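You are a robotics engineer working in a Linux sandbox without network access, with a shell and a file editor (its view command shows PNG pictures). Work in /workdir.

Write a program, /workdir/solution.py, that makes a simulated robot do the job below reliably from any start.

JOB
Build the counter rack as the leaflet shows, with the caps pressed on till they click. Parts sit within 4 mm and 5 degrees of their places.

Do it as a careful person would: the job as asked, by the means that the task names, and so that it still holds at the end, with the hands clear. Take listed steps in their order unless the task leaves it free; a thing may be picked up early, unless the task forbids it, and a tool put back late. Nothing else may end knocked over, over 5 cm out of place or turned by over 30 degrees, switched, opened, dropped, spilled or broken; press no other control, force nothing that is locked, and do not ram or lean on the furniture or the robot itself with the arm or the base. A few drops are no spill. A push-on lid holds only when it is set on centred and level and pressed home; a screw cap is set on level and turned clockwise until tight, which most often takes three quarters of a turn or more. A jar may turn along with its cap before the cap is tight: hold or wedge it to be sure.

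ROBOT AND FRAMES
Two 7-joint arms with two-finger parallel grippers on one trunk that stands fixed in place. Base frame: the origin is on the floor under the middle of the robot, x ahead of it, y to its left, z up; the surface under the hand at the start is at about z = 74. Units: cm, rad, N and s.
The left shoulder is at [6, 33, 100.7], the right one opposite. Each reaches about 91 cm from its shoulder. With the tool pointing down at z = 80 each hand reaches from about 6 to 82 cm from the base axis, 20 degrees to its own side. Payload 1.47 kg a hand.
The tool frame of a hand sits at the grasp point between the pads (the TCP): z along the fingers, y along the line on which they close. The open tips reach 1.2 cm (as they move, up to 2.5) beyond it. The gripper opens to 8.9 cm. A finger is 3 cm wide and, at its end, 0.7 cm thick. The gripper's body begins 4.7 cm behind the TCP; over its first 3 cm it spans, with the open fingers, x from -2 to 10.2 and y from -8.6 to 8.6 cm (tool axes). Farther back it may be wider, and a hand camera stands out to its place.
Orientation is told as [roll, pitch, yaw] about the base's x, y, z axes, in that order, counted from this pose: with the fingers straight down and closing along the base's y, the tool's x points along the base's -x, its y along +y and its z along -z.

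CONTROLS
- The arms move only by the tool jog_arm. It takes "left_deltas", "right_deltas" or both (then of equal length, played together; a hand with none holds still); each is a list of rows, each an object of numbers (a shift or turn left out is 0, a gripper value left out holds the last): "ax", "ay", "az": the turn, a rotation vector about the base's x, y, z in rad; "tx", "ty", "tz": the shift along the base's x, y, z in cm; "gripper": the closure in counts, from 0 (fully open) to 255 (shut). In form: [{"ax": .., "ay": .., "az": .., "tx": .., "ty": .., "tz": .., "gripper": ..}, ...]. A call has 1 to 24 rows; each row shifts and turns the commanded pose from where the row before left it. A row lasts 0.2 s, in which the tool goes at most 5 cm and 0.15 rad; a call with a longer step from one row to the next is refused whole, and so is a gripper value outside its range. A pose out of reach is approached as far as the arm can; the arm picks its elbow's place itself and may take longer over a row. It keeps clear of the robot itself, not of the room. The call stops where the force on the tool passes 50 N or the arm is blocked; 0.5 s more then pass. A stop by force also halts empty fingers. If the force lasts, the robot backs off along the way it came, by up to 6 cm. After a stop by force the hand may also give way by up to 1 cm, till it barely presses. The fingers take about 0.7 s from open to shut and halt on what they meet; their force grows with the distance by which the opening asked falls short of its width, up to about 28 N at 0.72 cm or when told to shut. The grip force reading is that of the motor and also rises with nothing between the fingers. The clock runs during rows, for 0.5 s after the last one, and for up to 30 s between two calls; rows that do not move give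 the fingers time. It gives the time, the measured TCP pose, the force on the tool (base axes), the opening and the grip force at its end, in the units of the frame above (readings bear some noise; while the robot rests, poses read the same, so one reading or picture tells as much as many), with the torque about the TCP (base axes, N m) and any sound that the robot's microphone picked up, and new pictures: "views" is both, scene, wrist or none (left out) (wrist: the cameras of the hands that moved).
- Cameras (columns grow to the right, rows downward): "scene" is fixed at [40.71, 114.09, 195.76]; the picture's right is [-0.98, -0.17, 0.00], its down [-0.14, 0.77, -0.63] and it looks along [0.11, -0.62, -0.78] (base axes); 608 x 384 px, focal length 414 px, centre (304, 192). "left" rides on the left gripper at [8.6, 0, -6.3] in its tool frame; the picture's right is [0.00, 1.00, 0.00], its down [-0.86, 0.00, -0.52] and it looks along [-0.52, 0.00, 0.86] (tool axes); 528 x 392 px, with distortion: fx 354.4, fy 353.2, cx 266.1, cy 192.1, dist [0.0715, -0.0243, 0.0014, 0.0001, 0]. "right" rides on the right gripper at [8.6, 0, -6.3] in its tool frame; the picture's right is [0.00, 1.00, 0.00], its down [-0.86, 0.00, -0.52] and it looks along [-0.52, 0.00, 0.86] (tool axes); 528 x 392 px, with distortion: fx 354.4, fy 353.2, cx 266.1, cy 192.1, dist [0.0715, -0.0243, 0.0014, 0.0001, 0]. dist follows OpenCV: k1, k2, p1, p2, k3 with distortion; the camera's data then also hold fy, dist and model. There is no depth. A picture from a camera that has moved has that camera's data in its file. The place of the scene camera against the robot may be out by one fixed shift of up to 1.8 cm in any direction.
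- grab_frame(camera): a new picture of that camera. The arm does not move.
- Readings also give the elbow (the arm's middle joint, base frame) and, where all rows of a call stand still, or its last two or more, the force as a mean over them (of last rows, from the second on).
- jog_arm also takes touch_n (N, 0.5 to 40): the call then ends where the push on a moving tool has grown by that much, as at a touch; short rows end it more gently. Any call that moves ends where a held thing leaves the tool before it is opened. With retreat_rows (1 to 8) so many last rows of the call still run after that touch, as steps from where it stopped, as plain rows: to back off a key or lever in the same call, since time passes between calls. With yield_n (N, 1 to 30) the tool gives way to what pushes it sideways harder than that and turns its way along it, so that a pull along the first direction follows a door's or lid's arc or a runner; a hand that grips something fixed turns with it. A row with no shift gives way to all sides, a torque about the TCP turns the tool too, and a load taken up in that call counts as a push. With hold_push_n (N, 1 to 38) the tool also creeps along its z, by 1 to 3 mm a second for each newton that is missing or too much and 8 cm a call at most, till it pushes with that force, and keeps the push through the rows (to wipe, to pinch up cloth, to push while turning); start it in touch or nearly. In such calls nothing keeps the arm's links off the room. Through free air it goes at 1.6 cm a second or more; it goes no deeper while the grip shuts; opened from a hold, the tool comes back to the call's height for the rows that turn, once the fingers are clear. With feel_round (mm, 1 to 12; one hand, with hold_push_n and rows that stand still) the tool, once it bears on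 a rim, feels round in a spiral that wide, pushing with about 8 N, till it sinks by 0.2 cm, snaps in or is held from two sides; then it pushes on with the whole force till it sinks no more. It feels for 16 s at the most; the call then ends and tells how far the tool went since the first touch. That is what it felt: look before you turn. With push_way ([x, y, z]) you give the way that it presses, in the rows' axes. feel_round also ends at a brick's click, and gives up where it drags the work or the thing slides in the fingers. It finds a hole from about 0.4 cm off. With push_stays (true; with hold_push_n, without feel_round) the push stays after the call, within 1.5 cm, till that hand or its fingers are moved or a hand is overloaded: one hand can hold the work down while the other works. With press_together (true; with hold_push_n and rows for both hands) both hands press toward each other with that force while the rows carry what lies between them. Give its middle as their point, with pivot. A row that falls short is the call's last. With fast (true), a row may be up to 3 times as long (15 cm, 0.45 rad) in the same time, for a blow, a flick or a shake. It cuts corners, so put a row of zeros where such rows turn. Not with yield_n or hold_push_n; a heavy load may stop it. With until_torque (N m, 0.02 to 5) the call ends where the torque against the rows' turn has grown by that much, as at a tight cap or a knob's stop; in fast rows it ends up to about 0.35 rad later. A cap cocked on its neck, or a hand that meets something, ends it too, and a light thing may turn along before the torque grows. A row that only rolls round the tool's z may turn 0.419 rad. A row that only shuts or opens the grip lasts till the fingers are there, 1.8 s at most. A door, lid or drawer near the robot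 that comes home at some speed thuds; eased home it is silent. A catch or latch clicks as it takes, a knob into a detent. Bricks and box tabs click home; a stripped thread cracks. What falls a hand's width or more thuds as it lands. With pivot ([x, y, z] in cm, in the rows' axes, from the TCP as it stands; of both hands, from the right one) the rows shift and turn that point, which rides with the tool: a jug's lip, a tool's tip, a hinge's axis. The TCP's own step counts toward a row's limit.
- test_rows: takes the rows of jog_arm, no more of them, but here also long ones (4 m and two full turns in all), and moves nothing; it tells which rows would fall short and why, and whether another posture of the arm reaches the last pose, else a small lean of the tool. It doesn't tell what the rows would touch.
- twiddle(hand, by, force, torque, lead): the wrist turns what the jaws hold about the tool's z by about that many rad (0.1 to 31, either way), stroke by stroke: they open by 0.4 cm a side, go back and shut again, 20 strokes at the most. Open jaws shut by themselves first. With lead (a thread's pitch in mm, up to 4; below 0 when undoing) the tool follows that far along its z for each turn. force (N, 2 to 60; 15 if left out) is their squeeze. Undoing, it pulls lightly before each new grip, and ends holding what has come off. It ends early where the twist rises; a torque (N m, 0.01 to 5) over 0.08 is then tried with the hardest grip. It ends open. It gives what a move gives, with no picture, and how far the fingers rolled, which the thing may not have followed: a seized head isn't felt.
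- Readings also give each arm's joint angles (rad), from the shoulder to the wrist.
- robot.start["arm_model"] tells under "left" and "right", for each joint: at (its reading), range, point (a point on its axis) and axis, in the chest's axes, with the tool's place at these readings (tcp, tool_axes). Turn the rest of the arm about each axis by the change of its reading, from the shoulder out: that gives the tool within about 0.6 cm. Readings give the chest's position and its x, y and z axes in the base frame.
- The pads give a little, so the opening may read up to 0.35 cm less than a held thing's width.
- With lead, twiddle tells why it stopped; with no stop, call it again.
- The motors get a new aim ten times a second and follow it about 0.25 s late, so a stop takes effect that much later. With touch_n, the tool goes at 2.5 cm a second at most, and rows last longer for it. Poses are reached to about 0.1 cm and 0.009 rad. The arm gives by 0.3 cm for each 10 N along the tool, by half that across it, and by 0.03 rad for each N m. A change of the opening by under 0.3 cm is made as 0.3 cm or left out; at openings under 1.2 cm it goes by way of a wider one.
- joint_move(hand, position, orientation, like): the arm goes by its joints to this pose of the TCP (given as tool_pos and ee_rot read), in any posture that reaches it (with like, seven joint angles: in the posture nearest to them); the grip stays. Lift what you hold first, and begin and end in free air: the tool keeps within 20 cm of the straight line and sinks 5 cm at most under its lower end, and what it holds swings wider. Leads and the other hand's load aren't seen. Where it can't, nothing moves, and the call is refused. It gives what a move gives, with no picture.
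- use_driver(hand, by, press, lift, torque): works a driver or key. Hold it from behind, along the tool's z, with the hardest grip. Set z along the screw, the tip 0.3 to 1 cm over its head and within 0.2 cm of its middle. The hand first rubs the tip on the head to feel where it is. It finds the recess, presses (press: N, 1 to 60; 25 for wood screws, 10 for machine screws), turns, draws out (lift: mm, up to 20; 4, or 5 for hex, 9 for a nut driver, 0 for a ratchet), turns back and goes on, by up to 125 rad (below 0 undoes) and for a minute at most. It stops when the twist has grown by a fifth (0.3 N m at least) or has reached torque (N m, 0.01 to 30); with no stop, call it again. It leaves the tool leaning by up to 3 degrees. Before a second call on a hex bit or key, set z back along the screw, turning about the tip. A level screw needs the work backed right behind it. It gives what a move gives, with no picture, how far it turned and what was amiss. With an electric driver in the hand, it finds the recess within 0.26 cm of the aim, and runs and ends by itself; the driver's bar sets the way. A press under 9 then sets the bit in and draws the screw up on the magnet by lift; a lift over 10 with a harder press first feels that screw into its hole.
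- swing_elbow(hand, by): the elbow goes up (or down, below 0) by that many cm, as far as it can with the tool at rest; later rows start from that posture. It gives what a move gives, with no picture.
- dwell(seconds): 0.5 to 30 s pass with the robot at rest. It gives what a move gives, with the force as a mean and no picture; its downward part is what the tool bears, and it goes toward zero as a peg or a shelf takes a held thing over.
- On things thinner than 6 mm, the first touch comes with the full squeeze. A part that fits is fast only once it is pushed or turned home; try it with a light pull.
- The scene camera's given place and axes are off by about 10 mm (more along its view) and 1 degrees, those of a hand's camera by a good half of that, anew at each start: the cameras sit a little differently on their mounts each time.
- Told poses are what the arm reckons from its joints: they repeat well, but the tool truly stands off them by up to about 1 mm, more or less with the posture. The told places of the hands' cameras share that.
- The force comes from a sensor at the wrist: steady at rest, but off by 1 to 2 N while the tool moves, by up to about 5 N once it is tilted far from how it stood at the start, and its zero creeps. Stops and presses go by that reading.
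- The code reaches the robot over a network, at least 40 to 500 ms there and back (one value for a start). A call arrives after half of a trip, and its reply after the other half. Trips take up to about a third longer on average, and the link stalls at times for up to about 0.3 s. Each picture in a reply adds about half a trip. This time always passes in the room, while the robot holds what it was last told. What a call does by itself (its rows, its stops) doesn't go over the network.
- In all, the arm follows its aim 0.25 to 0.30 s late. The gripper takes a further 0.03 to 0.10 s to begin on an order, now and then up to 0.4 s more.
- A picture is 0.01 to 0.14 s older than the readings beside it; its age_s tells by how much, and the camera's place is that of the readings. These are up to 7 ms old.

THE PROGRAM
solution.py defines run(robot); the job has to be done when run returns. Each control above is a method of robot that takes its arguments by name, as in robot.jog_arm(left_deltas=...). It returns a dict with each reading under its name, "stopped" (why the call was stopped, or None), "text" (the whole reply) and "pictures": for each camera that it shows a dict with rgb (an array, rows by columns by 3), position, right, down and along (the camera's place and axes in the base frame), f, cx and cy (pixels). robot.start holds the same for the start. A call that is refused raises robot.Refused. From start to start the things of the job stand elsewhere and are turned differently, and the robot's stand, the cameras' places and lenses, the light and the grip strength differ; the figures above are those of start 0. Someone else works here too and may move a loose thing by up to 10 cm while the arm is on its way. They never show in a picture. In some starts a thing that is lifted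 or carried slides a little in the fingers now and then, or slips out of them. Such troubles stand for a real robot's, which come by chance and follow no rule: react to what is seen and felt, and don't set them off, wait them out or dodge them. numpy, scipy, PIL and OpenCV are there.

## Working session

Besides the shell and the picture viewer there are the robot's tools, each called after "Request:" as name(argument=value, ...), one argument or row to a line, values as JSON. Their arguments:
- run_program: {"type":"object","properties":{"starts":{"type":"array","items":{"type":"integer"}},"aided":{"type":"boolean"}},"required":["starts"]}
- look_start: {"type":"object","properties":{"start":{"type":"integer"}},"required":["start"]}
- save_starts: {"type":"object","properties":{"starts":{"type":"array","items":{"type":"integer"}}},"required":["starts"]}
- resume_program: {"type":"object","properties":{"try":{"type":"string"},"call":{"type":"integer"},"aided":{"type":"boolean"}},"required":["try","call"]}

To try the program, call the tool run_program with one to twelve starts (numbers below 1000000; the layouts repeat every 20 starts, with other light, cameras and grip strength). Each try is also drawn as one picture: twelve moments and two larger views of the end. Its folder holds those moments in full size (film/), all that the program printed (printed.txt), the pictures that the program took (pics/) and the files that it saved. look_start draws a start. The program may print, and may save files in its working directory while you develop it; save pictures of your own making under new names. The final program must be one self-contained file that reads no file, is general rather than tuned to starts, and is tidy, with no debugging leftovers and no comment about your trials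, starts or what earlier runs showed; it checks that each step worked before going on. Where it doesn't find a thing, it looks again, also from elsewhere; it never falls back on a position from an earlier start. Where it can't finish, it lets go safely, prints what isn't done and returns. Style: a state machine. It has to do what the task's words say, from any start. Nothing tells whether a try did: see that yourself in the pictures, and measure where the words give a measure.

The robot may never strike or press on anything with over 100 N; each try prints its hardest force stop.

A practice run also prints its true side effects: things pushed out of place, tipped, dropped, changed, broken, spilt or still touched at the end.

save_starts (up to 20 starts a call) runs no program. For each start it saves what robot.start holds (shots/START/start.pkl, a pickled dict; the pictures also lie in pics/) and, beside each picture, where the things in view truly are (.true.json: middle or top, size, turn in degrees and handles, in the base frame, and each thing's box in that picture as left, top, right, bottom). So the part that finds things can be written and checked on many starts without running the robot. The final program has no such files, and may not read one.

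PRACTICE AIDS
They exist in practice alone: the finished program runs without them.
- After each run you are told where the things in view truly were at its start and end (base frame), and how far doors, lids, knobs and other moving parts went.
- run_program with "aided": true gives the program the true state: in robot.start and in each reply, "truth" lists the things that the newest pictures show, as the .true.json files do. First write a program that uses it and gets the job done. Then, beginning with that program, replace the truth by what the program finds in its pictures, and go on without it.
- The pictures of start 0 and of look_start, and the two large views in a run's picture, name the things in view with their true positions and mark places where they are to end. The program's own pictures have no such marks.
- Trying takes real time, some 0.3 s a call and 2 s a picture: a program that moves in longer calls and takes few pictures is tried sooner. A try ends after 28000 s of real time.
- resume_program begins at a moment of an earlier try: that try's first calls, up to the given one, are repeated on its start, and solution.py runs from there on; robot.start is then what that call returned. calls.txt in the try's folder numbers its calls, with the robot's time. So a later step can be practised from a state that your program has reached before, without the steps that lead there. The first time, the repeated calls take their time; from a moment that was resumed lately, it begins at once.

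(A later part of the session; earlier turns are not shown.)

```bash
cd /workdir && cat dev/src/66_routes.py dev/src/72_skills.py
```

```text
# --------------------------------------------------------------------------------------
# Choosing arms and grasps
# --------------------------------------------------------------------------------------

LEAST_GAP, HOVER, LIFT = 0.22, 8.0, 4.5
HANDOVER_COST, SET_DOWN_COST = 4.0, 25.0


def sweep(paths, anchor):
    """The poses along the paths, at most 3 cm apart, beginning with the anchor."""
    yield paths[:, anchor]
    for a, b in itertools.pairwise(paths.swapaxes(0, 1)):
        shift = b[:, :3, 3] - a[:, :3, 3]
        count = math.ceil(norm(shift).max() / 3.0)
        for k in range(count):
            yield shifted(a, shift * k / count)
    yield paths[:, -1]


def judge(arm, space, paths, widths, anchor, daring=0.0):
    """Cost and first posture for each path of the hand, with fingers set for things of these widths.

    At a high cost, the hand may come closer to things than it should by as much as daring.
    """
    kinematics = arm.kinematics
    wrists = backed(paths[:, anchor], -kinematics.wrist_in_tool[2])[:, :3, 3]
    reach = kinematics.upper + kinematics.fore + norm(kinematics.wrist_in_tool[:2])
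    gaps = np.where(norm(wrists - kinematics.shoulder) < reach, FAR, -FAR)
    for width in np.unique(widths[gaps > 0]):
        hand, group = hand_solid(width, width + FINGER_ROOM), np.nonzero((widths == width) & (gaps > 0))[0]
        for tools in sweep(paths[group], anchor):
            alive = gaps[group] > LEAST_GAP - daring
            apart = np.where(table_gaps(tools[alive], hand) > LEAST_GAP, FAR, -FAR)
            apart[apart > 0] = body_gaps(tools[alive][apart > 0], hand, space.things)
            gaps[group[alive]] = np.minimum(gaps[group[alive]], apart)
    costs, joints = reach_along(space, paths, hand_solid(4.0), arm.joints, gaps > LEAST_GAP - daring, anchor)
    return Reach(costs + 1.5 * (1 - ramp(gaps, LEAST_GAP, 1.5)) + 60 * np.maximum(LEAST_GAP - gaps, 0), joints)


def picking(arm, space, part, tools, widths, daring):
    """Cost and first posture for taking the part with each grasp; space does not hold the part."""
    at = part.frame @ tools
    lifted = body_gaps(np.array([raised(part.frame, h) for h in (0.0, 1.5, 3.0, LIFT)]), solid(pose(), part.shape.hull), space.things)
    blocked = np.inf if lifted.min() < min(0.0, lifted[0]) - 0.3 else 0.0
    costs, joints = judge(arm, space, np.stack([backed(at, HOVER), at, raised(at, LIFT)], 1), widths, 1, daring)
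    return Reach(costs + blocked, joints)


def least_drops(space, place, goals, tools, widths):
    """How far over its seat the part has to be let go, for the fingers to keep off what is below."""
    gaps, seated = np.zeros((len(place.drops), len(tools))), goals @ tools
    for (k, drop), width in itertools.product(enumerate(place.drops if len(place.drops) > 1 else ()), np.unique(widths)):
        gaps[k, widths == width] = space.hand_gaps(raised(seated[widths == width], drop), hand_solid(width, width + FINGER_ROOM))
    return np.array(place.drops)[np.argmax(gaps >= np.minimum(LEAST_GAP + 0.1, gaps[-1] - 0.02), 0)]


def way_out(place, seated):
    """The hand's poses after it has let go."""
    back = backed(seated, place.draw_back)
    return [back, shifted(back, np.maximum(place.rise_to - back[..., 2:3, 3], 0.0) * Z)]


def placing(arm, space, place, goals, tools, widths):
    """Cost and first posture for bringing the part to each goal with the grasp that goes with it."""
    ways = np.array([[step.frame for step in place.way_in(goal)] for goal in goals.reshape(-1, 4, 4)]) @ tools[:, None]
    drops = least_drops(space, place, goals, tools, widths)
    seated = shifted(goals @ tools, drops[:, None] * Z)
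    paths = np.concatenate([ways, np.stack([seated, *way_out(place, seated)], 1)], 1)
    costs, joints = judge(arm, space, paths, widths, ways.shape[1])
    return Reach(costs + 1.5 * drops, joints)


def passed_on(crowded, costs):
    """For each giver's grasp, the cost of going on by way of each taker's grasp."""
    return HANDOVER_COST + crowded + costs.astype(np.float32)


def onward_costs(cell, place, without=()):
    """For each arm and grasp, the cost of getting from there into the place, by up to two handovers."""
    shape, grasps = place.shape, grasps_of(place.shape)
    direct = {}
    for arm in cell.arms:
        square, costs = ~grasps.askew, np.full(len(grasps.tools), np.inf)
        costs[square] = placing(arm, cell.space(arm, without, postures=()), place, place.goal(),
                                grasps.tools[square], grasps.widths[square]).costs
        direct[arm] = costs[twins_of(shape)].min(0)
    onward = direct
    for _ in range(2 if shape in (UPRIGHT, BEAM) else 0):
        onward = {arm: np.minimum(direct[arm], passed_on(crowding_of(shape), taking_costs(shape, onward[arm.other])).min(1))
                  for arm in cell.arms}
    return onward


def taking_costs(shape, onward):
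    grasps = grasps_of(shape)
    return np.where(grasps.askew, np.inf, grasps.costs + onward)


def set_down_costs(shape):
    """Cost of going on by way of the table; it is least for grasps from the part's upper side."""
    return SET_DOWN_COST + 2.0 * (1 + grasps_of(shape).tools[:, 2, 2]) * (shape is not UPRIGHT)


Pick = namedtuple("Pick", "cost arm part tool width joints")


def best_pick(cell, part, onward=None, without=(), extra=(), unrest=0.0):
    """The cheapest way to take up a part, counting what has to follow. Unrest makes the choice freer and bolder."""
    grasps, picks, daring = grasps_of(part.shape), [], min(0.15 * unrest, 0.6)
    usable = ~grasps.askew | (part.frame[2, 2] > 0.99)
    for arm in cell.arms:
        costs, joints = np.full(len(usable), np.inf), np.zeros((len(usable), 7))
        space = cell.space(arm, [part, *without], extra, postures=())
        costs[usable], joints[usable] = picking(arm, space, part, grasps.tools[usable], grasps.widths[usable], daring)
        costs += grasps.costs + np.minimum(set_down_costs(part.shape), onward[arm] if onward else np.inf)
        best = np.argmin(costs + unrest * cell.random.random(len(costs)))
        picks.append(Pick(costs[best], arm, part, grasps.tools[best], grasps.widths[best], joints[best]))
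    return min(picks, key=lambda pick: pick.cost)


def obstructions(cell, part, others):
    """Those of the other parts that have to go before this one can be taken up."""
    if not np.isfinite(best_pick(cell, part, None, others).cost):
        return []
    for other in sorted(others, key=lambda other: -norm(other.centre - part.centre)):
        fewer = [each for each in others if each is not other]
        if np.isfinite(best_pick(cell, part, None, fewer).cost):
            others = fewer
    return others


def plan_meeting(giver, tool, width):
    """Postures in which the giver shows its load and the other hand hovers before this grasp on it."""
    cell, taker, part = giver.cell, giver.other, giver.load
    own = inverse(giver.grip)
    rotations = Rotation.random(2500, cell.random).as_matrix()
    across = unit(rotations @ (backed(own, 24.0) - backed(tool, 24.0))[:3, 3]) * giver.side
    forward = rotations @ (own[:3, 2] + tool[:3, 2])
    rotations = rotations[(across[:, 1] > 0.6) & (forward[:, 0] > -0.3) & (forward[:, 2] < 0.5)]
    centres = cell.random.uniform((42, -14, 88), (58, 14, 114), (len(rotations), 3))
    frames = pose(centres - rotations @ part.shape.middle, rotations)
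    spaces = [cell.space(arm, [part], postures=()) for arm in (giver, taker)]
    frames = frames[spaces[0].hand_gaps(frames, solid(pose(), part.shape.hull)) > 3.0]
    if not len(frames):
        return None
    paths = (np.stack([frames @ own, backed(frames @ own, HOVER)], 1), np.stack([backed(frames @ tool, HOVER), frames @ tool], 1))
    giving = judge(giver, spaces[0], paths[0], np.full(len(frames), giver.opening + 2.0), 0)
    taking = judge(taker, spaces[1], paths[1], np.full(len(frames), width + 2.0), 1)
    costs = giving.costs + taking.costs + 0.04 * (frames[:, :3, :3] @ part.shape.middle + frames[:, :3, 3])[:, 2]
    for k in np.argsort(costs)[:min(20, np.isfinite(costs).sum())]:
        giver_ends, taker_ends = (np.vstack([reach.joints[k], arm.kinematics.follow(reach.joints[k], path[k, 1:], 4)[0]])
                                  for arm, reach, path in zip((giver, taker), (giving, taking), paths))
        if cell.space(taker, [part], postures=giver_ends).gaps(taker_ends, hand_solid(width + 2.0)).min() > 0.8:
            return giving.joints[k], taking.joints[k]
    return None


Plan = namedtuple("Plan", "cost joints symmetry drop")


def plan_placing(arm, places):
    """For each of these places of one kind, the best way to put the load there with the grip as it is."""
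    place, symmetry = places[0], np.array(arm.load.shape.symmetry)
    space = arm.cell.space(arm, postures=())
    goals = np.repeat([place.goal() for place in places], len(symmetry), 0)
    tools = np.tile(symmetry @ inverse(arm.grip), (len(places), 1, 1))
    widths = np.full(len(tools), arm.opening)
    reach, drops = placing(arm, space, place, goals, tools, widths), least_drops(space, place, goals, tools, widths)
    best = reach.costs.reshape(len(places), -1).argmin(1)
    return [Plan(reach.costs[k], reach.joints[k], symmetry[choice], drops[k])
            for choice, k in zip(best, best + len(symmetry) * np.arange(len(places)))]


Handover = namedtuple("Handover", "cost tool width postures")


def plan_handover(giver, onward, limit, unrest):
    """The best handover that costs less than the limit, or None."""
    shape, grasps = giver.load.shape, grasps_of(giver.load.shape)
    costs = passed_on(crowding(inverse(giver.grip)[None], grasps.tools)[0], taking_costs(shape, onward[giver.other]))
    costs = costs + unrest * giver.cell.random.random(len(costs))
    for k in np.argsort(costs)[:12]:
        postures = costs[k] < limit and plan_meeting(giver, grasps.tools[k], grasps.widths[k])
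        if postures:
            return Handover(costs[k], grasps.tools[k], grasps.widths[k], postures)
    return None


TIP_CORNER, TIP_RADIUS = np.array([0.9, 0.0, 1.82]), 0.6
Press = namedtuple("Press", "cost arm offset joints")


def plan_press(cell, cap, unrest):
    """The best way to bear on the middle of a cap with shut finger tips: flat, or leaning, on one corner."""
    leans, yaws = np.array(list(itertools.product((0, -25, 25, -45, 45, -65, 65), range(0, 360, 15)))).T
    rotations = turn(np.outer(yaws * DEG, Z)) @ turn(np.outer(leans * DEG, Y)) @ TOOL_DOWN
    corners = TIP_CORNER * np.stack([-np.sign(leans), *np.ones((2, len(leans)))], 1)
    offsets = pose((CAP_HEIGHT + TIP_RADIUS) * Z - np.einsum("nij,nj->ni", rotations, corners), rotations)
    over, presses = raised(shifted(offsets, cap.frame[:3, 3]), 1.2), []
    for arm in cell.arms:
        costs, joints = judge(arm, cell.space(arm, [cap], postures=()), np.stack([backed(over, 5.0), over], 1), np.zeros(len(over)), 1)
        costs = costs + 0.12 * np.abs(leans) + 2 * unrest * cell.random.random(len(costs))
        best = np.argmin(costs)
        presses.append(Press(costs[best], arm, offsets[best], joints[best]))
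    return min(presses, key=lambda press: press.cost)


RESTS = {UPRIGHT: [np.eye(3), *quarter_turns((X, [1, 3]), (Y, [3]))], BEAM: [np.eye(3), *quarter_turns((X, [1, 3, 2]))],
         DECK: [np.eye(3)], CAP: [np.eye(3), *quarter_turns((X, [1, 2]))]}


def plan_set_down(arm, rack, onward):
    """A free spot for the load, from which it is easily taken up again once the rack stands there."""
    cell, shape, options = arm.cell, arm.load.shape, []
    things = cell.space(arm, extra=rack, postures=()).things
    for number, rest in enumerate(RESTS[shape]):
        places = cell.random.uniform((36, -54, 0, -math.pi), (62, 54, 0, math.pi), (1500, 4))
        frames = pose(places[:, :3], turn(np.outer(places[:, 3], Z))) @ shape.resting(pose(-rest @ shape.middle, rest), TABLE)
        gaps = body_gaps(frames, solid(pose(), grown(shape.hull, 1.5)), things)
        inland = (frames[:, 0, :3] @ shape.corners.T).min(1) + frames[:, 0, 3] > 34
        chosen = np.argsort(-gaps - cell.random.random(len(gaps)))
        chosen = chosen[inland[chosen] & (gaps[chosen] > 0)][:80]
        if not len(chosen):
            continue
        spots = [Spot(shape, frame) for frame in frames[chosen]]
        plans = plan_placing(arm, spots)
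        costs = np.array([plan.cost for plan in plans]) + 0.5 * (FAR - gaps[chosen])
        for k in np.argsort(costs)[:min(3, np.isfinite(costs).sum())]:
            again = best_pick(cell, Part(shape, spots[k].rest), onward, [arm.load], rack).cost
            options.append((costs[k] + again + (3.0 if number and not onward else 0.0), spots[k], plans[k]))
    cost, spot, plan = min(options, key=lambda option: option[0], default=(np.inf, None, None))
    if not np.isfinite(cost):
        raise Setback(f"there is no spot to set the {shape.name} down")
    return spot, plan
# --------------------------------------------------------------------------------------
# Skills: taking up, handing over, putting in place
# --------------------------------------------------------------------------------------

SEATED = 0.4
PRESS_FORCES = (24.0, 30.0)


def widest_opening(space, tool, width):
    """The widest opening that the hand has room for on its way to the grasp."""
    tools = np.array([backed(tool, distance) for distance in np.linspace(0, HOVER, 7)])
    openings = width + np.array([3.6, 2.8, 2.0, 1.5, FINGER_ROOM, 0.7])
    gaps = np.array([space.hand_gaps(tools, hand_solid(width + 0.7, opening)).min() for opening in openings])
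    return openings[np.argmax(gaps >= min(0.5, max(gaps[-2], min(gaps[-1], 0.1)) - 0.01))]


def pinched_frame(arm, part):
    """Where the part is once the fingers have centred it; the opening tells whether they have turned it too."""
    tool = inverse(part.frame) @ arm.tool
    spins = np.arange(-45, 46, 3) * DEG if part.shape in (UPRIGHT, CAP) and abs(tool[2, 1]) < 0.1 else np.zeros(1)
    turned_tools = pose(rotation=turn(np.outer(spins, Z))) @ tool
    widths = np.abs(turned_tools[:, :3, 1]) @ np.diff(part.shape.hull[0])[:, 0]
    return arm.tool @ inverse(turned_tools[np.argmin(np.abs(widths - arm.opening) + 0.3 * np.abs(spins))])


def grasp(arm, part, tool, width):
    """Moves in from the hover and shuts the fingers on the part."""
    opening, aim = arm.opening, part.frame @ tool
    if arm.advance(backed(aim, 0.6 * HOVER)):
        arm.advance(aim)
    if norm((arm.tool - aim)[:3, 3]) > 0.45:
        raise Setback(f"the {arm.name} hand touched something on its way to the {part.shape.name}")
    arm.set_opening(0.0)
    narrowest = min(width, np.diff(part.shape.hull[0]).min() if part.shape is not CAP else CAP_WIDTH)
    if not max(0.4 * narrowest, narrowest - 0.45) < arm.opening < width + 0.5:
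        arm.set_opening(opening)
        raise Setback(f"the {arm.name} hand did not get hold of the {part.shape.name}")
    arm.hold(part, pinched_frame(arm, part))


def take_up(pick):
    _, arm, part, tool, width, joints = pick
    aim = part.frame @ tool
    go_to_start(arm, postures_along(arm, joints, [aim, raised(aim, LIFT)]))
    arm.set_opening(widest_opening(arm.cell.space(arm), aim, width))
    sight_loose(arm, part)
    if norm((part.frame @ tool - aim)[:3, 3]) > 1.0:
        raise Lost(part, "has been shifted")
    grasp(arm, part, tool, width)
    arm.way_back = [raised(arm.aim, LIFT)]
    arm.withdraw()


def hand_over(giver, tool, width, postures):
    taker, part = giver.other, giver.load
    go_to_start(giver, [postures[0]])
    aim = part.frame @ tool
    sight_work(giver, apply(part.frame, part.shape.corners[:8]))
    if is_astray(aim, part.frame @ tool):
        raise Setback(f"the {part.shape.name} has slid in the fingers")
    taker.set_opening(width + 2.0)
    taker.travel(postures[1])
    grasp(taker, part, tool, width)
    taker.way_back = []
    giver.way_back = [backed(giver.aim, HOVER)]
    giver.let_go(2.0)
    giver.withdraw()


def is_astray(planned, needed):
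    """Whether the tool would have to leave its planned pose by so much that the plan no longer holds."""
    shift, spin = difference(planned, needed)
    return norm(shift) > 2.0 or norm(spin) > 10 * DEG


class Placing:
    """Puts an arm's load into a place in the rack, while the other hand watches."""

    def __init__(self, arm, place, plan):
        self.arm, self.place, self.drop, self.part = arm, place, plan.drop, arm.load
        arm.hold(self.part, self.part.frame @ inverse(plan.symmetry))
        self.planned = [self.carrying(step.frame) for step in self.way]
        seated = self.carrying(self.end)
        self.postures = postures_along(arm, plan.joints, [*self.planned[1:], seated, *way_out(place, seated)])

    @property
    def way(self):
        return self.place.way_in(self.place.goal())

    @property
    def end(self):
        """The frame in which the load is to be let go."""
        return raised(self.place.goal(), self.drop)

    @property
    def height(self):
        return self.part.frame[2, 3] - self.end[2, 3]

    @property
    def points(self):
        return apply(self.part.frame, self.place.key_points())

    def carrying(self, frame):
        """The tool pose that brings the load to a frame."""
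        return frame @ inverse(self.arm.grip)

    def run(self, wary):
        self.bring_in(wary)
        if not self.seat():
            raise Setback(f"the {self.place.name} does not go in")
        self.release()
        self.check()
        self.arm.withdraw()

    def look(self):
        if not sight_work(self.arm, self.points, [bearer.part for bearer in self.place.bearers], self.postures):
            raise Setback(f"the {self.arm.other.name} hand has no view of the {self.place.name}")
        self.arm.hold(self.part, self.place.confined(self.part.frame))

    def line_up(self, number):
        """Brings the load to this step of its way by sight; a large correction is looked at again."""
        for _ in range(3):
            self.look()
            aim = self.way[number].frame
            if is_astray(self.planned[number], self.carrying(aim)):
                raise Setback(f"the {self.part.shape.name} has slid in the fingers")
            off = self.place.misfit(self.part.frame, aim)
            if self.arm.jog(self.carrying(aim)) and off < 0.8:
                return
        raise Setback(f"the {self.place.name} does not line up")

    def bring_in(self, wary):
        go_to_start(self.arm, self.postures)
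        for number, step in enumerate(self.way):
            if number and not self.arm.advance(self.carrying(self.way[number].frame)):
                raise Setback(f"the {self.place.name} touched something on its way in")
            if step.look or wary and not number:
                self.line_up(number)

    def seat(self):
        """Lowers the load; if it catches on the way, lifts it and lines it up anew. Tells whether it is in."""
        arm = self.arm
        for _ in range(3):
            arm.way_back.append(arm.aim)
            arm.jog(self.carrying(raised(self.end, 0.0 if self.drop else -0.3)), step=0.3)
            if self.settle():
                return True
            arm.jog(arm.way_back.pop(), touch=15.0)
            self.line_up(-1)
        return False

    def settle(self):
        """Tells whether the lowered load is in. A long part can swivel unfelt, so it is looked at."""
        self.look()
        return self.place.misfit(self.part.frame, self.end) < SEATED + 0.05

    def release(self):
        arm = self.arm
        arm.way_back = way_out(self.place, arm.aim)[::-1]
        arm.let_go(FINGER_ROOM)
        self.place.fill(self.part)
        arm.jog(arm.way_back.pop(), touch=15.0)

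    def check(self):
        """Makes sure that the part has stayed in its seat; before it is given up, it is looked at from another side."""
        views = [self.arm.look()]
        for view in itertools.islice(watch(self.arm, self.part, self.points, self.postures), 2):
            views.append(view)
            if sight_seated(self.arm.cell, self.place, views) < SEATED:
                self.place.fill(self.part)
                return
        self.place.vacate()
        raise Lost(self.part, f"does not sit right as the {self.place.name}")


class Plugging(Placing):
    """A part that catches on the rim of its seat is felt into it."""

    loose_height = SEATED

    def settle(self):
        if self.height > self.loose_height:
            self.arm.press_down(12.0, feel_round=4)
        return self.height < self.loose_height


class Capping(Plugging):
    """A cap is only set on, as it would slide in the fingers before it clicks."""

    loose_height = CAP_DEPTH / 2

    def seat(self):
        """A cap that will not go on at all is taken to be upside down."""
        seated = super().seat()
        if not seated:
            self.arm.hold(self.part, self.part.frame @ CAP_FLIP)
        return seated


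class SettingDown(Placing):
    """Sets the load down on a free spot of the table."""

    def look(self):
        sight_work(self.arm, self.points, (), self.postures)

    def settle(self):
        return self.height < 2 * SEATED

    def check(self):
        sight_loose(self.arm, self.part)


def put_in(arm, place, plan, wary=False):
    way = SettingDown if isinstance(place, Spot) else {UPRIGHT: Plugging, CAP: Capping}.get(place.shape, Placing)
    way(arm, place, plan).run(wary)


def press_home(place, press):
    """Presses on a cap with the shut finger tips until it clicks."""
    _, arm, offset, joints = press
    cap = place.part
    go_to_start(arm, postures_along(arm, joints, [shifted(offset, cap.frame[:3, 3])]))
    arm.set_opening(0.0)
    if sight_rack(arm.cell, [arm.look()], [cap]):
        raise Lost(cap, "is no longer on its upright")
    bearing = shifted(offset, cap.frame[:3, 3])
    if not arm.advance(raised(bearing, 1.2)) or arm.advance(raised(bearing, -0.8)):
        raise Lost(cap, "was not felt where it was seen")
    for force in PRESS_FORCES:
        arm.press_down(force)
        if arm.cell.click_heard:
            place.clicked, arm.cell.click_heard = True, False
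            return arm.withdraw()
    raise Setback(f"the {place.name} has not clicked")
```

```bash
cd /workdir && cat dev/src/70_sight.py dev/src/80_machine.py
```

```text
# --------------------------------------------------------------------------------------
# Looking over the whole table
# --------------------------------------------------------------------------------------

STATIONS = np.array([((32, 10, 128), (60, 6, 78)), ((62, 12, 126), (66, -4, 78)), ((42, 26, 134), (46, 22, 78)),
                     ((68, 26, 128), (68, 40, 78)), ((54, 66, 126), (64, 36, 78)), ((30, 44, 130), (60, 46, 78))], float)
INVENTORY = {DECK: 2, BEAM: 4, HOLDER: 1, LEAFLET: 1, UPRIGHT: 4, CAP: 4}
LOOKING_OPENING = 1.5


def clear_the_view(arm):
    if abs(arm.opening - LOOKING_OPENING) > 0.4:
        arm.set_opening(LOOKING_OPENING)


def tour(cell, stray):
    """Pictures of the table from high over it, each hand on its own side, up to so far off the stations."""
    views = []
    for arm in cell.free_arms:
        clear_the_view(arm)
        for eye, target in STATIONS * (1, arm.side, 1):
            eye = eye + stray * cell.random.uniform((-1, -1, -0.5), (1, 1, 0.2))
            if go_to_best(arm, viewing_tools(eye, target, 12)):
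                views.append(arm.look())
    return views


def eyes_round(cell, target, distances, elevations, count):
    """Camera places on all sides of a point."""
    azimuth, elevation, distance = cell.random.uniform(*zip((0, 360), elevations, distances), (count, 3)).T
    return target + distance[:, None] * (heading(azimuth * DEG) * np.cos(elevation * DEG)[:, None] + np.outer(np.sin(elevation * DEG), Z))


def share_in_sight(eyes, points, blockers):
    """For each camera place, the share of the points that nothing hides."""
    hidden = np.zeros((len(points), len(eyes)), bool)
    for frame, boxes in blockers:
        back = inverse(frame)
        hidden |= [pierces(point, apply(back, eyes), boxes) for point in apply(back, points)]
    return 1 - hidden.mean(0)


def look_round(cell, target, count, elevations=(45, 85)):
    """Pictures of one spot from several sides."""
    views = []
    for arm in itertools.islice(itertools.cycle(cell.free_arms), count):
        eyes = eyes_round(cell, target, (30, 42), elevations, 80)
        costs = 6 * (1 - share_in_sight(eyes, target + 6 * CORNERS[1::2] * (1, 1, 0.2), cell.blockers()))
        for view in views:
            costs += 6 * ramp(norm(eyes - view.frame[:3, 3]), 22.0, 5.0)
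        if go_to_best(arm, viewing_tools(eyes, target, 4), np.repeat(costs, 4)):
            clear_the_view(arm)
            views.append(arm.look())
    return views


def refit(cell, part, views, freedom=any_way(0.05, 0.004)):
    """A fit close to the part's frame that leaves out what only just shows behind other parts."""
    return fit_pose(views, part.shape, part.frame, freedom, [(frame, grown(boxes, 0.25)) for frame, boxes in cell.blockers(part)], (4, 2))


def is_gone(fit):
    """Whether the pictures show the part's place without it; the less they show, the worse the fit has to be."""
    return (0.3 - fit.support) * math.sqrt(fit.count) > 0.6


def find_plinth(cell, views):
    """The plinth's frame; the cameras' mountings are set right on it."""
    guesses = usual_guesses(Chart(views), PLINTH)
    if guesses:
        frame = max(guesses, key=lambda guess: guess[0])[1][0]
        plinth = Part(PLINTH, fit_pose(views, PLINTH, frame, on_table(1.0, 0.05), reaches=(14, 8)).frame)
        errors = [arm.camera.error for arm in cell.arms]
        calibrate(views, [plinth], [], (16, 10, 6, 3, 2))
        if fit_pose(views, PLINTH, plinth.frame, on_table(0.1, 0.01), reaches=(2,)).support > 0.8 * GOOD_SUPPORT:
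            return plinth.frame
        for arm, error in zip(cell.arms, errors):
            arm.camera.error = error
    raise Setback("the plinth is not to be seen")


def still_there(cell, part, views):
    """Refits a loose part; false if the pictures show its place without it."""
    fit = refit(cell, part, views, on_table(0.3, 0.03) if part.level else any_way(0.2, 0.02))
    if fit.support > NEW_SUPPORT:
        part.frame = fit.frame
    return not is_gone(fit)


def missing(cell, shape):
    return INVENTORY[shape] - sum(part.shape is shape for part in cell.parts)


def take_stock(cell, views, hints=()):
    """Adds the parts that the pictures show and that were not known yet; hints are parts where they may be."""
    chart = Chart(views, tall=[part for part in cell.rack if part.shape is UPRIGHT])
    shelves = [part.frame[2, 3] + RIB + 0.3 for part in cell.rack if part.shape is DECK]
    for shape in INVENTORY:
        if missing(cell, shape):
            frames = [hint.frame for hint in hints if hint.shape is shape]
            cell.parts += find(chart, shape, missing(cell, shape), cell.parts, frames, shelves)
            if shape in (BEAM, CAP):
                calibrate(views, [part for part in cell.parts if part.level and part.shape not in (LEAFLET, HOLDER)],
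                          cell.parts, (4, 2))


# --------------------------------------------------------------------------------------
# Looking at the work
# --------------------------------------------------------------------------------------

CLOSE_REACHES, SURE_SUPPORT = (16, 6, 2), 0.5
LOOKOUT_DIP = 10 * DEG


def share_in_picture(tools, points):
    """For each tool pose, the share of the points that its camera shows clear of the fingers."""
    cameras = tools @ CAMERA
    across, down, depth = np.moveaxis((points - cameras[:, None, :3, 3]) @ cameras[:, :3, :3], -1, 0)
    return ((np.abs(across) < 0.66 * depth) & (np.abs(down + LOOKOUT_DIP * depth) < 0.32 * depth)).mean(1)


def watch(worker, part, points, coming=()):
    """Yields pictures of these points of a part, taken by the free hand, each across the line of sight of the last.

    The free hand keeps out of the postures that the worker is coming to.
    """
    cell, observer, target = worker.cell, worker.other, points.mean(0)
    blockers = [*cell.blockers(part), *cell.robot_blockers(observer)[1:]]
    distances = 0.9 * norm(points - target).max() + np.array([18.0, 32.0])
    eye = apply(observer.tool, CAMERA[:3, 3])
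    seen = share_in_sight(eye[None], points, blockers) * share_in_picture(observer.tool[None], points)
    if seen[0] > 0.6 and norm(eye - target) < distances[1] + 4.0 and observer.opening < 2 * LOOKING_OPENING:
        yield observer.look()
    else:
        eye = apply(worker.tool, CAMERA[:3, 3])
    while True:
        eyes = eyes_round(cell, target, distances, (28 if part.shape is DECK else 10, 70), 600)
        eyes = eyes[norm(eyes - observer.kinematics.shoulder) < 76]
        end_on = ((unit(eyes - target) @ (points - target).T) ** 2).sum(1) / ((points - target) ** 2).sum()
        costs = (10 * (1 - share_in_sight(eyes, points, blockers)) + 0.1 * norm(eyes - target) + 8 * end_on
                 + 8 * (unit(eyes - target) @ unit(eye - target)) ** 2)
        for batch in np.array_split(np.argsort(costs), 3):
            tools = viewing_tools(eyes[batch], target, 6, LOOKOUT_DIP)
            if go_to_best(observer, tools, np.repeat(costs[batch], 6) + 10 * (1 - share_in_picture(tools, points)), coming):
                break
        else:
            return
        clear_the_view(observer)
        eye = apply(observer.tool, CAMERA[:3, 3])
        yield observer.look()


def slid(part, distances):
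    """The part's frame and, if it is long and thin, that frame slid along its length."""
    if part.shape not in (UPRIGHT, BEAM):
        return [part.frame]
    along = part.frame[:3, np.argmax(np.diff(part.shape.bounds))]
    return [part.frame] + [shifted(part.frame, sign * distance * along) for distance in distances for sign in (-1, 1)]


def sight_loose(arm, part):
    """Refits a part that lies before the hand."""
    standing = part.shape is UPRIGHT and abs(part.frame[2, 2]) > 0.5
    freedom = on_table(0.5, 0.06) if part.level else any_way(0.25, 0.02)
    views, blockers = [arm.look()], arm.cell.blockers(part)
    fit = best_fit(views, part.shape, slid(part, () if standing else (1.5, 3.0, 4.5, 6.0)), freedom, blockers, CLOSE_REACHES, trust=1.1)
    if fit.support < GOOD_SUPPORT:
        raise Lost(part, "is no longer where it was")
    part.frame = right_way_up(views, part.shape, fit.frame, blockers)


def is_askew(arm):
    """Whether the load is held by its edges and not by two faces."""
    return np.abs(arm.grip[1, :3]).max() < math.cos(9 * DEG) and arm.load.shape is not DECK


def play_in_hand(arm):
    """How the load may be off in the fingers: it slides and swivels between the pads, and a thin wall sags."""
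    sag, swivel = {DECK: (0.05, 0.06), CAP: (0.005, 0.008)}.get(arm.load.shape, (0.015, 0.06))
    freedom = np.kron(np.eye(2), arm.tool[:3, :3]) @ np.diag([0.35, 0.2, 0.35, sag, swivel, sag])
    if is_askew(arm):
        freedom = np.column_stack([freedom, np.r_[0, 0, 0, 0.15 * arm.load.frame[:3, 2]]])
    return Unknown([arm.load], freedom, apply(arm.tool, (tip_reach(arm.opening) - 1.0) * Z))


def slipped(arm, centre):
    """Frames to which the load may have slipped between the pads. A deck that sags prises them apart."""
    frame, axes = arm.load.frame, arm.tool[:3, :3]
    if arm.load.shape is DECK:
        inward = axes[:, 1] * np.sign((arm.load.centre - centre) @ axes[:, 1])
        sag, hinge = math.asin(frame[:3, 2] @ inward), unit(cross(frame[:3, 2], inward))
        slips = [turned(frame, (angle * DEG - sag) * hinge, centre) for angle in np.arange(0, max(200 * (arm.opening - 0.33), 1), 7)[:5]]
    else:
        slips = [shifted(frame, 1.2 * axes @ way) for way in (0 * X, X, -X, Z, -Z)]
    return [turned(slip, angle * DEG * axes[:, 1], centre) for slip in slips for angle in range(-40, 41, 8)]


def play_of_rack(cell):
    """How the rack may be off: as a whole on the table, each upright about its foot, and each other part."""
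    plinth, *others = cell.rack
    return [Unknown(cell.rack, on_table(0.2, 0.006), plinth.centre)] + [
        Unknown([part], np.diag([0, 0, 0, 0.012, 0.012, 0.02])[:, 3:], part.frame[:3, 3]) if part.shape is UPRIGHT
        else Unknown([part], any_way(0.08, 0.02 if part.shape is CAP else 0.005), part.centre) for part in others]


def sight_rack(cell, views, wanted):
    """Refits the rack, and tells which of the wanted parts are gone from it."""
    adjust(views, play_of_rack(cell), cell.parts, (12, 6), wobble=0.1)
    return [part for part in wanted if is_gone(refit(cell, part, views))]


def sight_load(arm, views):
    """Finds how the load sits in the fingers: much as it did, or else slid and swivelled further."""
    (part,), freedom, centre = play_in_hand(arm)
    blockers = arm.cell.blockers(part)

    def search(frames):
        return best_fit(views, part.shape, frames, freedom, blockers, CLOSE_REACHES, centre, trust=1.07)

    fit = search(slid(part, (0.9, 1.8, 2.7, 3.6)))
    if fit.support < SURE_SUPPORT or part.shape is DECK:
        fit = search([fit.frame, *slipped(arm, centre)])
    if part.shape is UPRIGHT:
        fit = search([fit.frame @ alike for alike in UPRIGHT.alike])
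    if fit.support < GOOD_SUPPORT:
        raise Setback(f"the {part.shape.name} is not to be seen in the fingers")
    arm.hold(part, fit.frame)


def sight_work(arm, points, bearers=(), coming=()):
    """Refits the load together with the parts that are to bear it; tells whether the free hand had a view."""
    cell, views = arm.cell, list(itertools.islice(watch(arm, arm.load, points, coming), 2))
    if views:
        if bearers and (gone := sight_rack(cell, views, [cell.rack[0], *bearers])):
            raise Lost(gone[0], "is no longer where it was")
        sight_load(arm, views)
        adjust([*views, arm.look()], [play_in_hand(arm), *(play_of_rack(cell) if bearers else ())], cell.parts, (8, 4, 2), wobble=0.15)
        arm.hold(arm.load, arm.load.frame)
    return bool(views)


def sight_seated(cell, place, views):
    """How far the part in a place is off its seat, by these pictures."""
    part = place.part
    part.frame = place.goal()
    adjust(views, [Unknown([part], any_way(0.3, 0.03), part.centre), *play_of_rack(cell)], cell.parts, (10, 5, 2), wobble=0.15)
    part.frame = place.confined(part.frame)
    return place.misfit(part.frame, place.goal()) if refit(cell, part, views).support > GOOD_SUPPORT else np.inf
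# --------------------------------------------------------------------------------------
# The state machine
# --------------------------------------------------------------------------------------

PATIENCE, MOST_PRESSES, MOST_INSPECTIONS = 70, 6, 3


class State(Enum):
    SURVEY = auto()
    CHOOSE = auto()
    PICK = auto()
    ROUTE = auto()
    HAND_OVER = auto()
    INSERT = auto()
    PRESS = auto()
    SET_DOWN = auto()
    RECOVER = auto()
    INSPECT = auto()
    GIVE_UP = auto()
    LET_GO = auto()
    LEAVE = auto()
    END = auto()


AFTER_TROUBLE = {State.GIVE_UP: State.LET_GO, State.LET_GO: State.LEAVE, State.LEAVE: State.END}


class Job:
    """Each state is a method that does its work and returns the next state.

    Trouble leads to RECOVER. Unrest counts the troubles since the last part went in, and makes the
    plans vary; after PATIENCE states in which no part has gone in, the job is given up.
    """

    def __init__(self, robot):
        self.cell = Cell(robot)
        self.places, self.lost, self.cleared, self.stranded = [], [], [], {}
        self.pick_plan = self.handover = self.plan = None
        self.clearing, self.unsure = False, True
        self.idle = self.unrest = self.searches = self.inspections = 0

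    def run(self, state=State.SURVEY):
        while state is not State.END:
            self.idle += 1
            if self.idle == PATIENCE:
                state = State.GIVE_UP
            try:
                state = getattr(self, state.name.lower())()
            except (Setback, Lost) as trouble:
                print(f"{state.name}: {trouble}")
                self.unrest += 1
                if isinstance(trouble, Lost):
                    self.doubt(trouble.part)
                state = AFTER_TROUBLE.get(state, State.RECOVER)

    # What the states ask about the job

    @property
    def place(self):
        """The first place that is still empty."""
        return next((place for place in self.places if not place.part), None)

    @property
    def unclicked(self):
        return [place for place in self.places if place.shape is CAP and place.part and not place.clicked]

    @property
    def to_press(self):
        return next((place for place in self.unclicked if place.presses < MOST_PRESSES), None)

    @property
    def carrier(self):
        return next((arm for arm in self.cell.arms if arm.load), None)

    def loose(self, *shapes):
        held = [arm.load for arm in self.cell.arms]
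        return [part for part in self.cell.parts if part.shape in shapes and not part.done and part not in held]

    def rack_to_come(self, shape):
        """The parts that will have been added by the time that the last one of this shape is in."""
        last = max(number for number, place in enumerate(self.places) if place.shape is shape)
        return [Part(place.shape, place.goal()) for place in self.places[:last + 1] if not place.part]

    def is_stranded(self, part):
        """Whether the growing rack would put the part out of reach."""
        if part not in self.stranded:
            gone = self.loose(UPRIGHT, part.shape) if part.shape is not CAP else self.loose(*RESTS)
            self.stranded[part] = not np.isfinite(best_pick(self.cell, part, None, gone, self.rack_to_come(part.shape)).cost)
        return self.stranded[part]

    def plan_clearing(self, part):
        """Plans to move the part to a free spot, or first another that is in its way; false if neither can be done."""
        if part in self.cleared:
            return False
        self.pick_plan, self.clearing = best_pick(self.cell, part, unrest=self.unrest), True
        if not np.isfinite(self.pick_plan.cost):
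            others = [other for other in self.loose(*RESTS) if other is not part and other not in self.cleared]
            picks = (best_pick(self.cell, other, unrest=self.unrest) for other in obstructions(self.cell, part, others))
            self.pick_plan = next((pick for pick in picks if np.isfinite(pick.cost)), None)
        return self.pick_plan is not None

    # Keeping track of the parts

    def doubt(self, part):
        """Notes that a part has to be looked for. Unless it has been dropped, it is kept clear of till then."""
        self.unsure = True
        if part.shape is not PLINTH and part not in self.lost:
            self.lost.append(part)
        for arm in self.cell.arms:
            if arm.load is part:
                arm.load = None
                self.strike_off([part])

    def strike_off(self, parts):
        self.cell.parts = [part for part in self.cell.parts if part not in parts]

    def look_about(self):
        """Pictures of the whole table and of the spots where parts were lost, taken from safely high up."""
        cell = self.cell
        for arm in cell.arms if self.places else ():
            park(arm)
        self.strike_off([part for part in self.lost if not part.done])
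        cell.unseen = [UNSEEN]
        try:
            views = tour(cell, 8.0 if self.unrest else 0.0)
            for part in self.lost[-2:]:
                views += look_round(cell, part.centre if part.done else np.r_[part.centre[:2], TABLE], 3)
        finally:
            cell.unseen = []
        return views

    def locate_rack(self, views):
        """Finds the plinth, unless it is seen where it was. Whatever is not seen to be gone from it goes with it."""
        cell = self.cell
        if not self.places:
            cell.parts.append(Part(PLINTH, find_plinth(cell, views), done=True))
            self.places = rack_places(cell.rack[0])
        elif not still_there(cell, plinth := cell.rack[0], views):
            frames = find_plinth(cell, views) @ PLINTH.symmetry
            plinth.frame = max(frames, key=lambda frame: frame[:3, 0] @ plinth.frame[:3, 0])
            self.stranded.clear()
        for place in self.places:
            if place.part:
                place.fill(place.part)
        gone = sight_rack(cell, views, [part for part in self.lost if part.done])
        self.strike_off(gone)
        for place in self.places:
            if place.part in gone:
                place.vacate()

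    def adopt(self):
        """Counts as placed the parts that have been found sitting in an empty place."""
        for place in self.places:
            for part, symmetry in itertools.product(self.loose(place.shape), place.shape.symmetry):
                if not place.part and place.misfit(part.frame @ symmetry, place.goal()) < SEATED:
                    place.fill(part)

    # The states

    def survey(self):
        cell, views = self.cell, self.look_about()
        self.locate_rack(views)
        self.strike_off([part for part in self.loose(*INVENTORY) if not still_there(cell, part, views)])
        take_stock(cell, views, self.lost)
        self.adopt()
        self.lost = [part for part in self.lost if not part.done and missing(cell, part.shape)]
        unfound = [shape.name for shape in INVENTORY if missing(cell, shape)]
        self.searches = self.searches + 1 if unfound else 0
        if self.searches % 3:
            raise Setback(f"not yet found: {', '.join(unfound)}")
        self.unsure = False
        return State.ROUTE if self.carrier else State.CHOOSE

    def choose(self):
        cell, place = self.cell, self.place
        if self.to_press:
            return State.PRESS
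        if not place:
            return State.INSPECT
        candidates = self.loose(place.shape)
        if not candidates:
            return State.SURVEY if self.searches < 6 else State.GIVE_UP
        stranded = sorted(filter(self.is_stranded, self.loose(*RESTS)), key=lambda part: part in candidates)
        urgent = [stranded.pop()] if stranded and stranded[-1] in candidates else []
        if any(self.plan_clearing(part) for part in stranded):
            return State.PICK
        onward = onward_costs(cell, place)
        if not any(np.isfinite(costs).any() for costs in onward.values()):
            near_by = sorted(self.loose(*RESTS), key=lambda part: norm(part.centre - place.goal()[:3, 3]))
            if any(self.plan_clearing(part) for part in near_by):
                return State.PICK
            raise Setback(f"there is no way in for the {place.name}")
        for parts in (urgent, candidates):
            picks = [best_pick(cell, part, onward, unrest=self.unrest) for part in parts]
            if any(np.isfinite(pick.cost) for pick in picks):
                self.pick_plan, self.clearing = min(picks, key=lambda pick: pick.cost), False
                return State.PICK
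            if any(self.plan_clearing(part) for part in parts):
                return State.PICK
        raise Lost(candidates[0], "is out of reach")

    def pick(self):
        take_up(self.pick_plan)
        self.stranded.pop(self.pick_plan.part, None)
        self.cleared += [self.pick_plan.part] * self.clearing
        return State.ROUTE

    def route(self):
        arm = self.carrier
        if self.clearing or arm.load.shape is not self.place.shape:
            return State.SET_DOWN
        self.plan = plan_placing(arm, [self.place])[0]
        direct = np.inf if is_askew(arm) else self.plan.cost
        if direct > HANDOVER_COST + 3.0 and arm.load.shape in (UPRIGHT, BEAM):
            self.handover = plan_handover(arm, onward_costs(self.cell, self.place), direct - 2.0, self.unrest)
            if self.handover:
                return State.HAND_OVER
        return State.INSERT if np.isfinite(direct) else State.SET_DOWN

    def hand_over(self):
        hand_over(self.carrier, *self.handover[1:])
        return State.ROUTE

    def insert(self):
        place, self.cell.click_heard = self.place, False
        put_in(self.carrier, place, self.plan, wary=self.unrest > 0)
        print(f"The {place.name} is in.")
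        self.idle, self.unrest, self.cleared = 0, 0, []
        return State.CHOOSE

    def press(self):
        place = self.to_press
        place.presses += 1
        plan = plan_press(self.cell, place.part, self.unrest)
        if not np.isfinite(plan.cost):
            raise Setback(f"the {place.name} cannot be pressed")
        press_home(place, plan)
        print(f"The {place.name} has clicked.")
        self.idle = self.unrest = 0
        return State.CHOOSE

    def set_down(self):
        arm = self.carrier
        shape = arm.load.shape
        onward = onward_costs(self.cell, self.place) if shape is self.place.shape and not self.clearing else None
        put_in(arm, *plan_set_down(arm, self.rack_to_come(shape), onward))
        return State.CHOOSE

    def recover(self):
        for arm in self.cell.arms:
            arm.withdraw()
        self.unsure |= self.unrest % 3 == 0
        self.clearing |= self.unrest % 4 == 0
        return State.SURVEY if self.unsure else State.ROUTE if self.carrier else State.CHOOSE

    def inspect(self):
        """Looks the finished rack over from all round."""
        cell = self.cell
        self.inspections += 1
        views = look_round(cell, cell.rack[0].centre + 14 * Z, 4, elevations=(30, 65))
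        gone = sight_rack(cell, views, cell.rack)
        if gone and self.inspections < MOST_INSPECTIONS:
            raise Lost(gone[-1], "is not to be seen in the rack")
        faults = [f"the {place.name} does not seem to sit right" for place in self.places
                  if place.part in gone or place.misfit(place.part.frame, place.goal()) > SEATED]
        faults += [f"the {place.name} has not clicked" for place in self.unclicked]
        print(f"Not done: {', '.join(faults)}." if faults else "The rack is built.")
        return State.LEAVE

    def give_up(self):
        undone = [place.name for place in self.places if not place.part or place in self.unclicked]
        print(f"Not done: {', '.join(undone or ['the last look' if self.places else 'the whole rack'])}.")
        for arm in self.cell.arms:
            arm.withdraw()
        if self.carrier:
            put_in(self.carrier, *plan_set_down(self.carrier, [], None))
        return State.LEAVE

    def let_go(self):
        """Where the load cannot be taken to a free spot, it is lowered onto what is below."""
        for arm in self.cell.arms:
            arm.withdraw()
            if arm.load:
                arm.advance(raised(arm.aim, TABLE - arm.tool[2, 3]))
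                arm.let_go(FINGER_ROOM)
                arm.withdraw()
        return State.LEAVE

    def leave(self):
        for arm in self.cell.arms:
            arm.withdraw()
            park(arm)
        return State.END


def run(robot):
    Job(robot).run()
```

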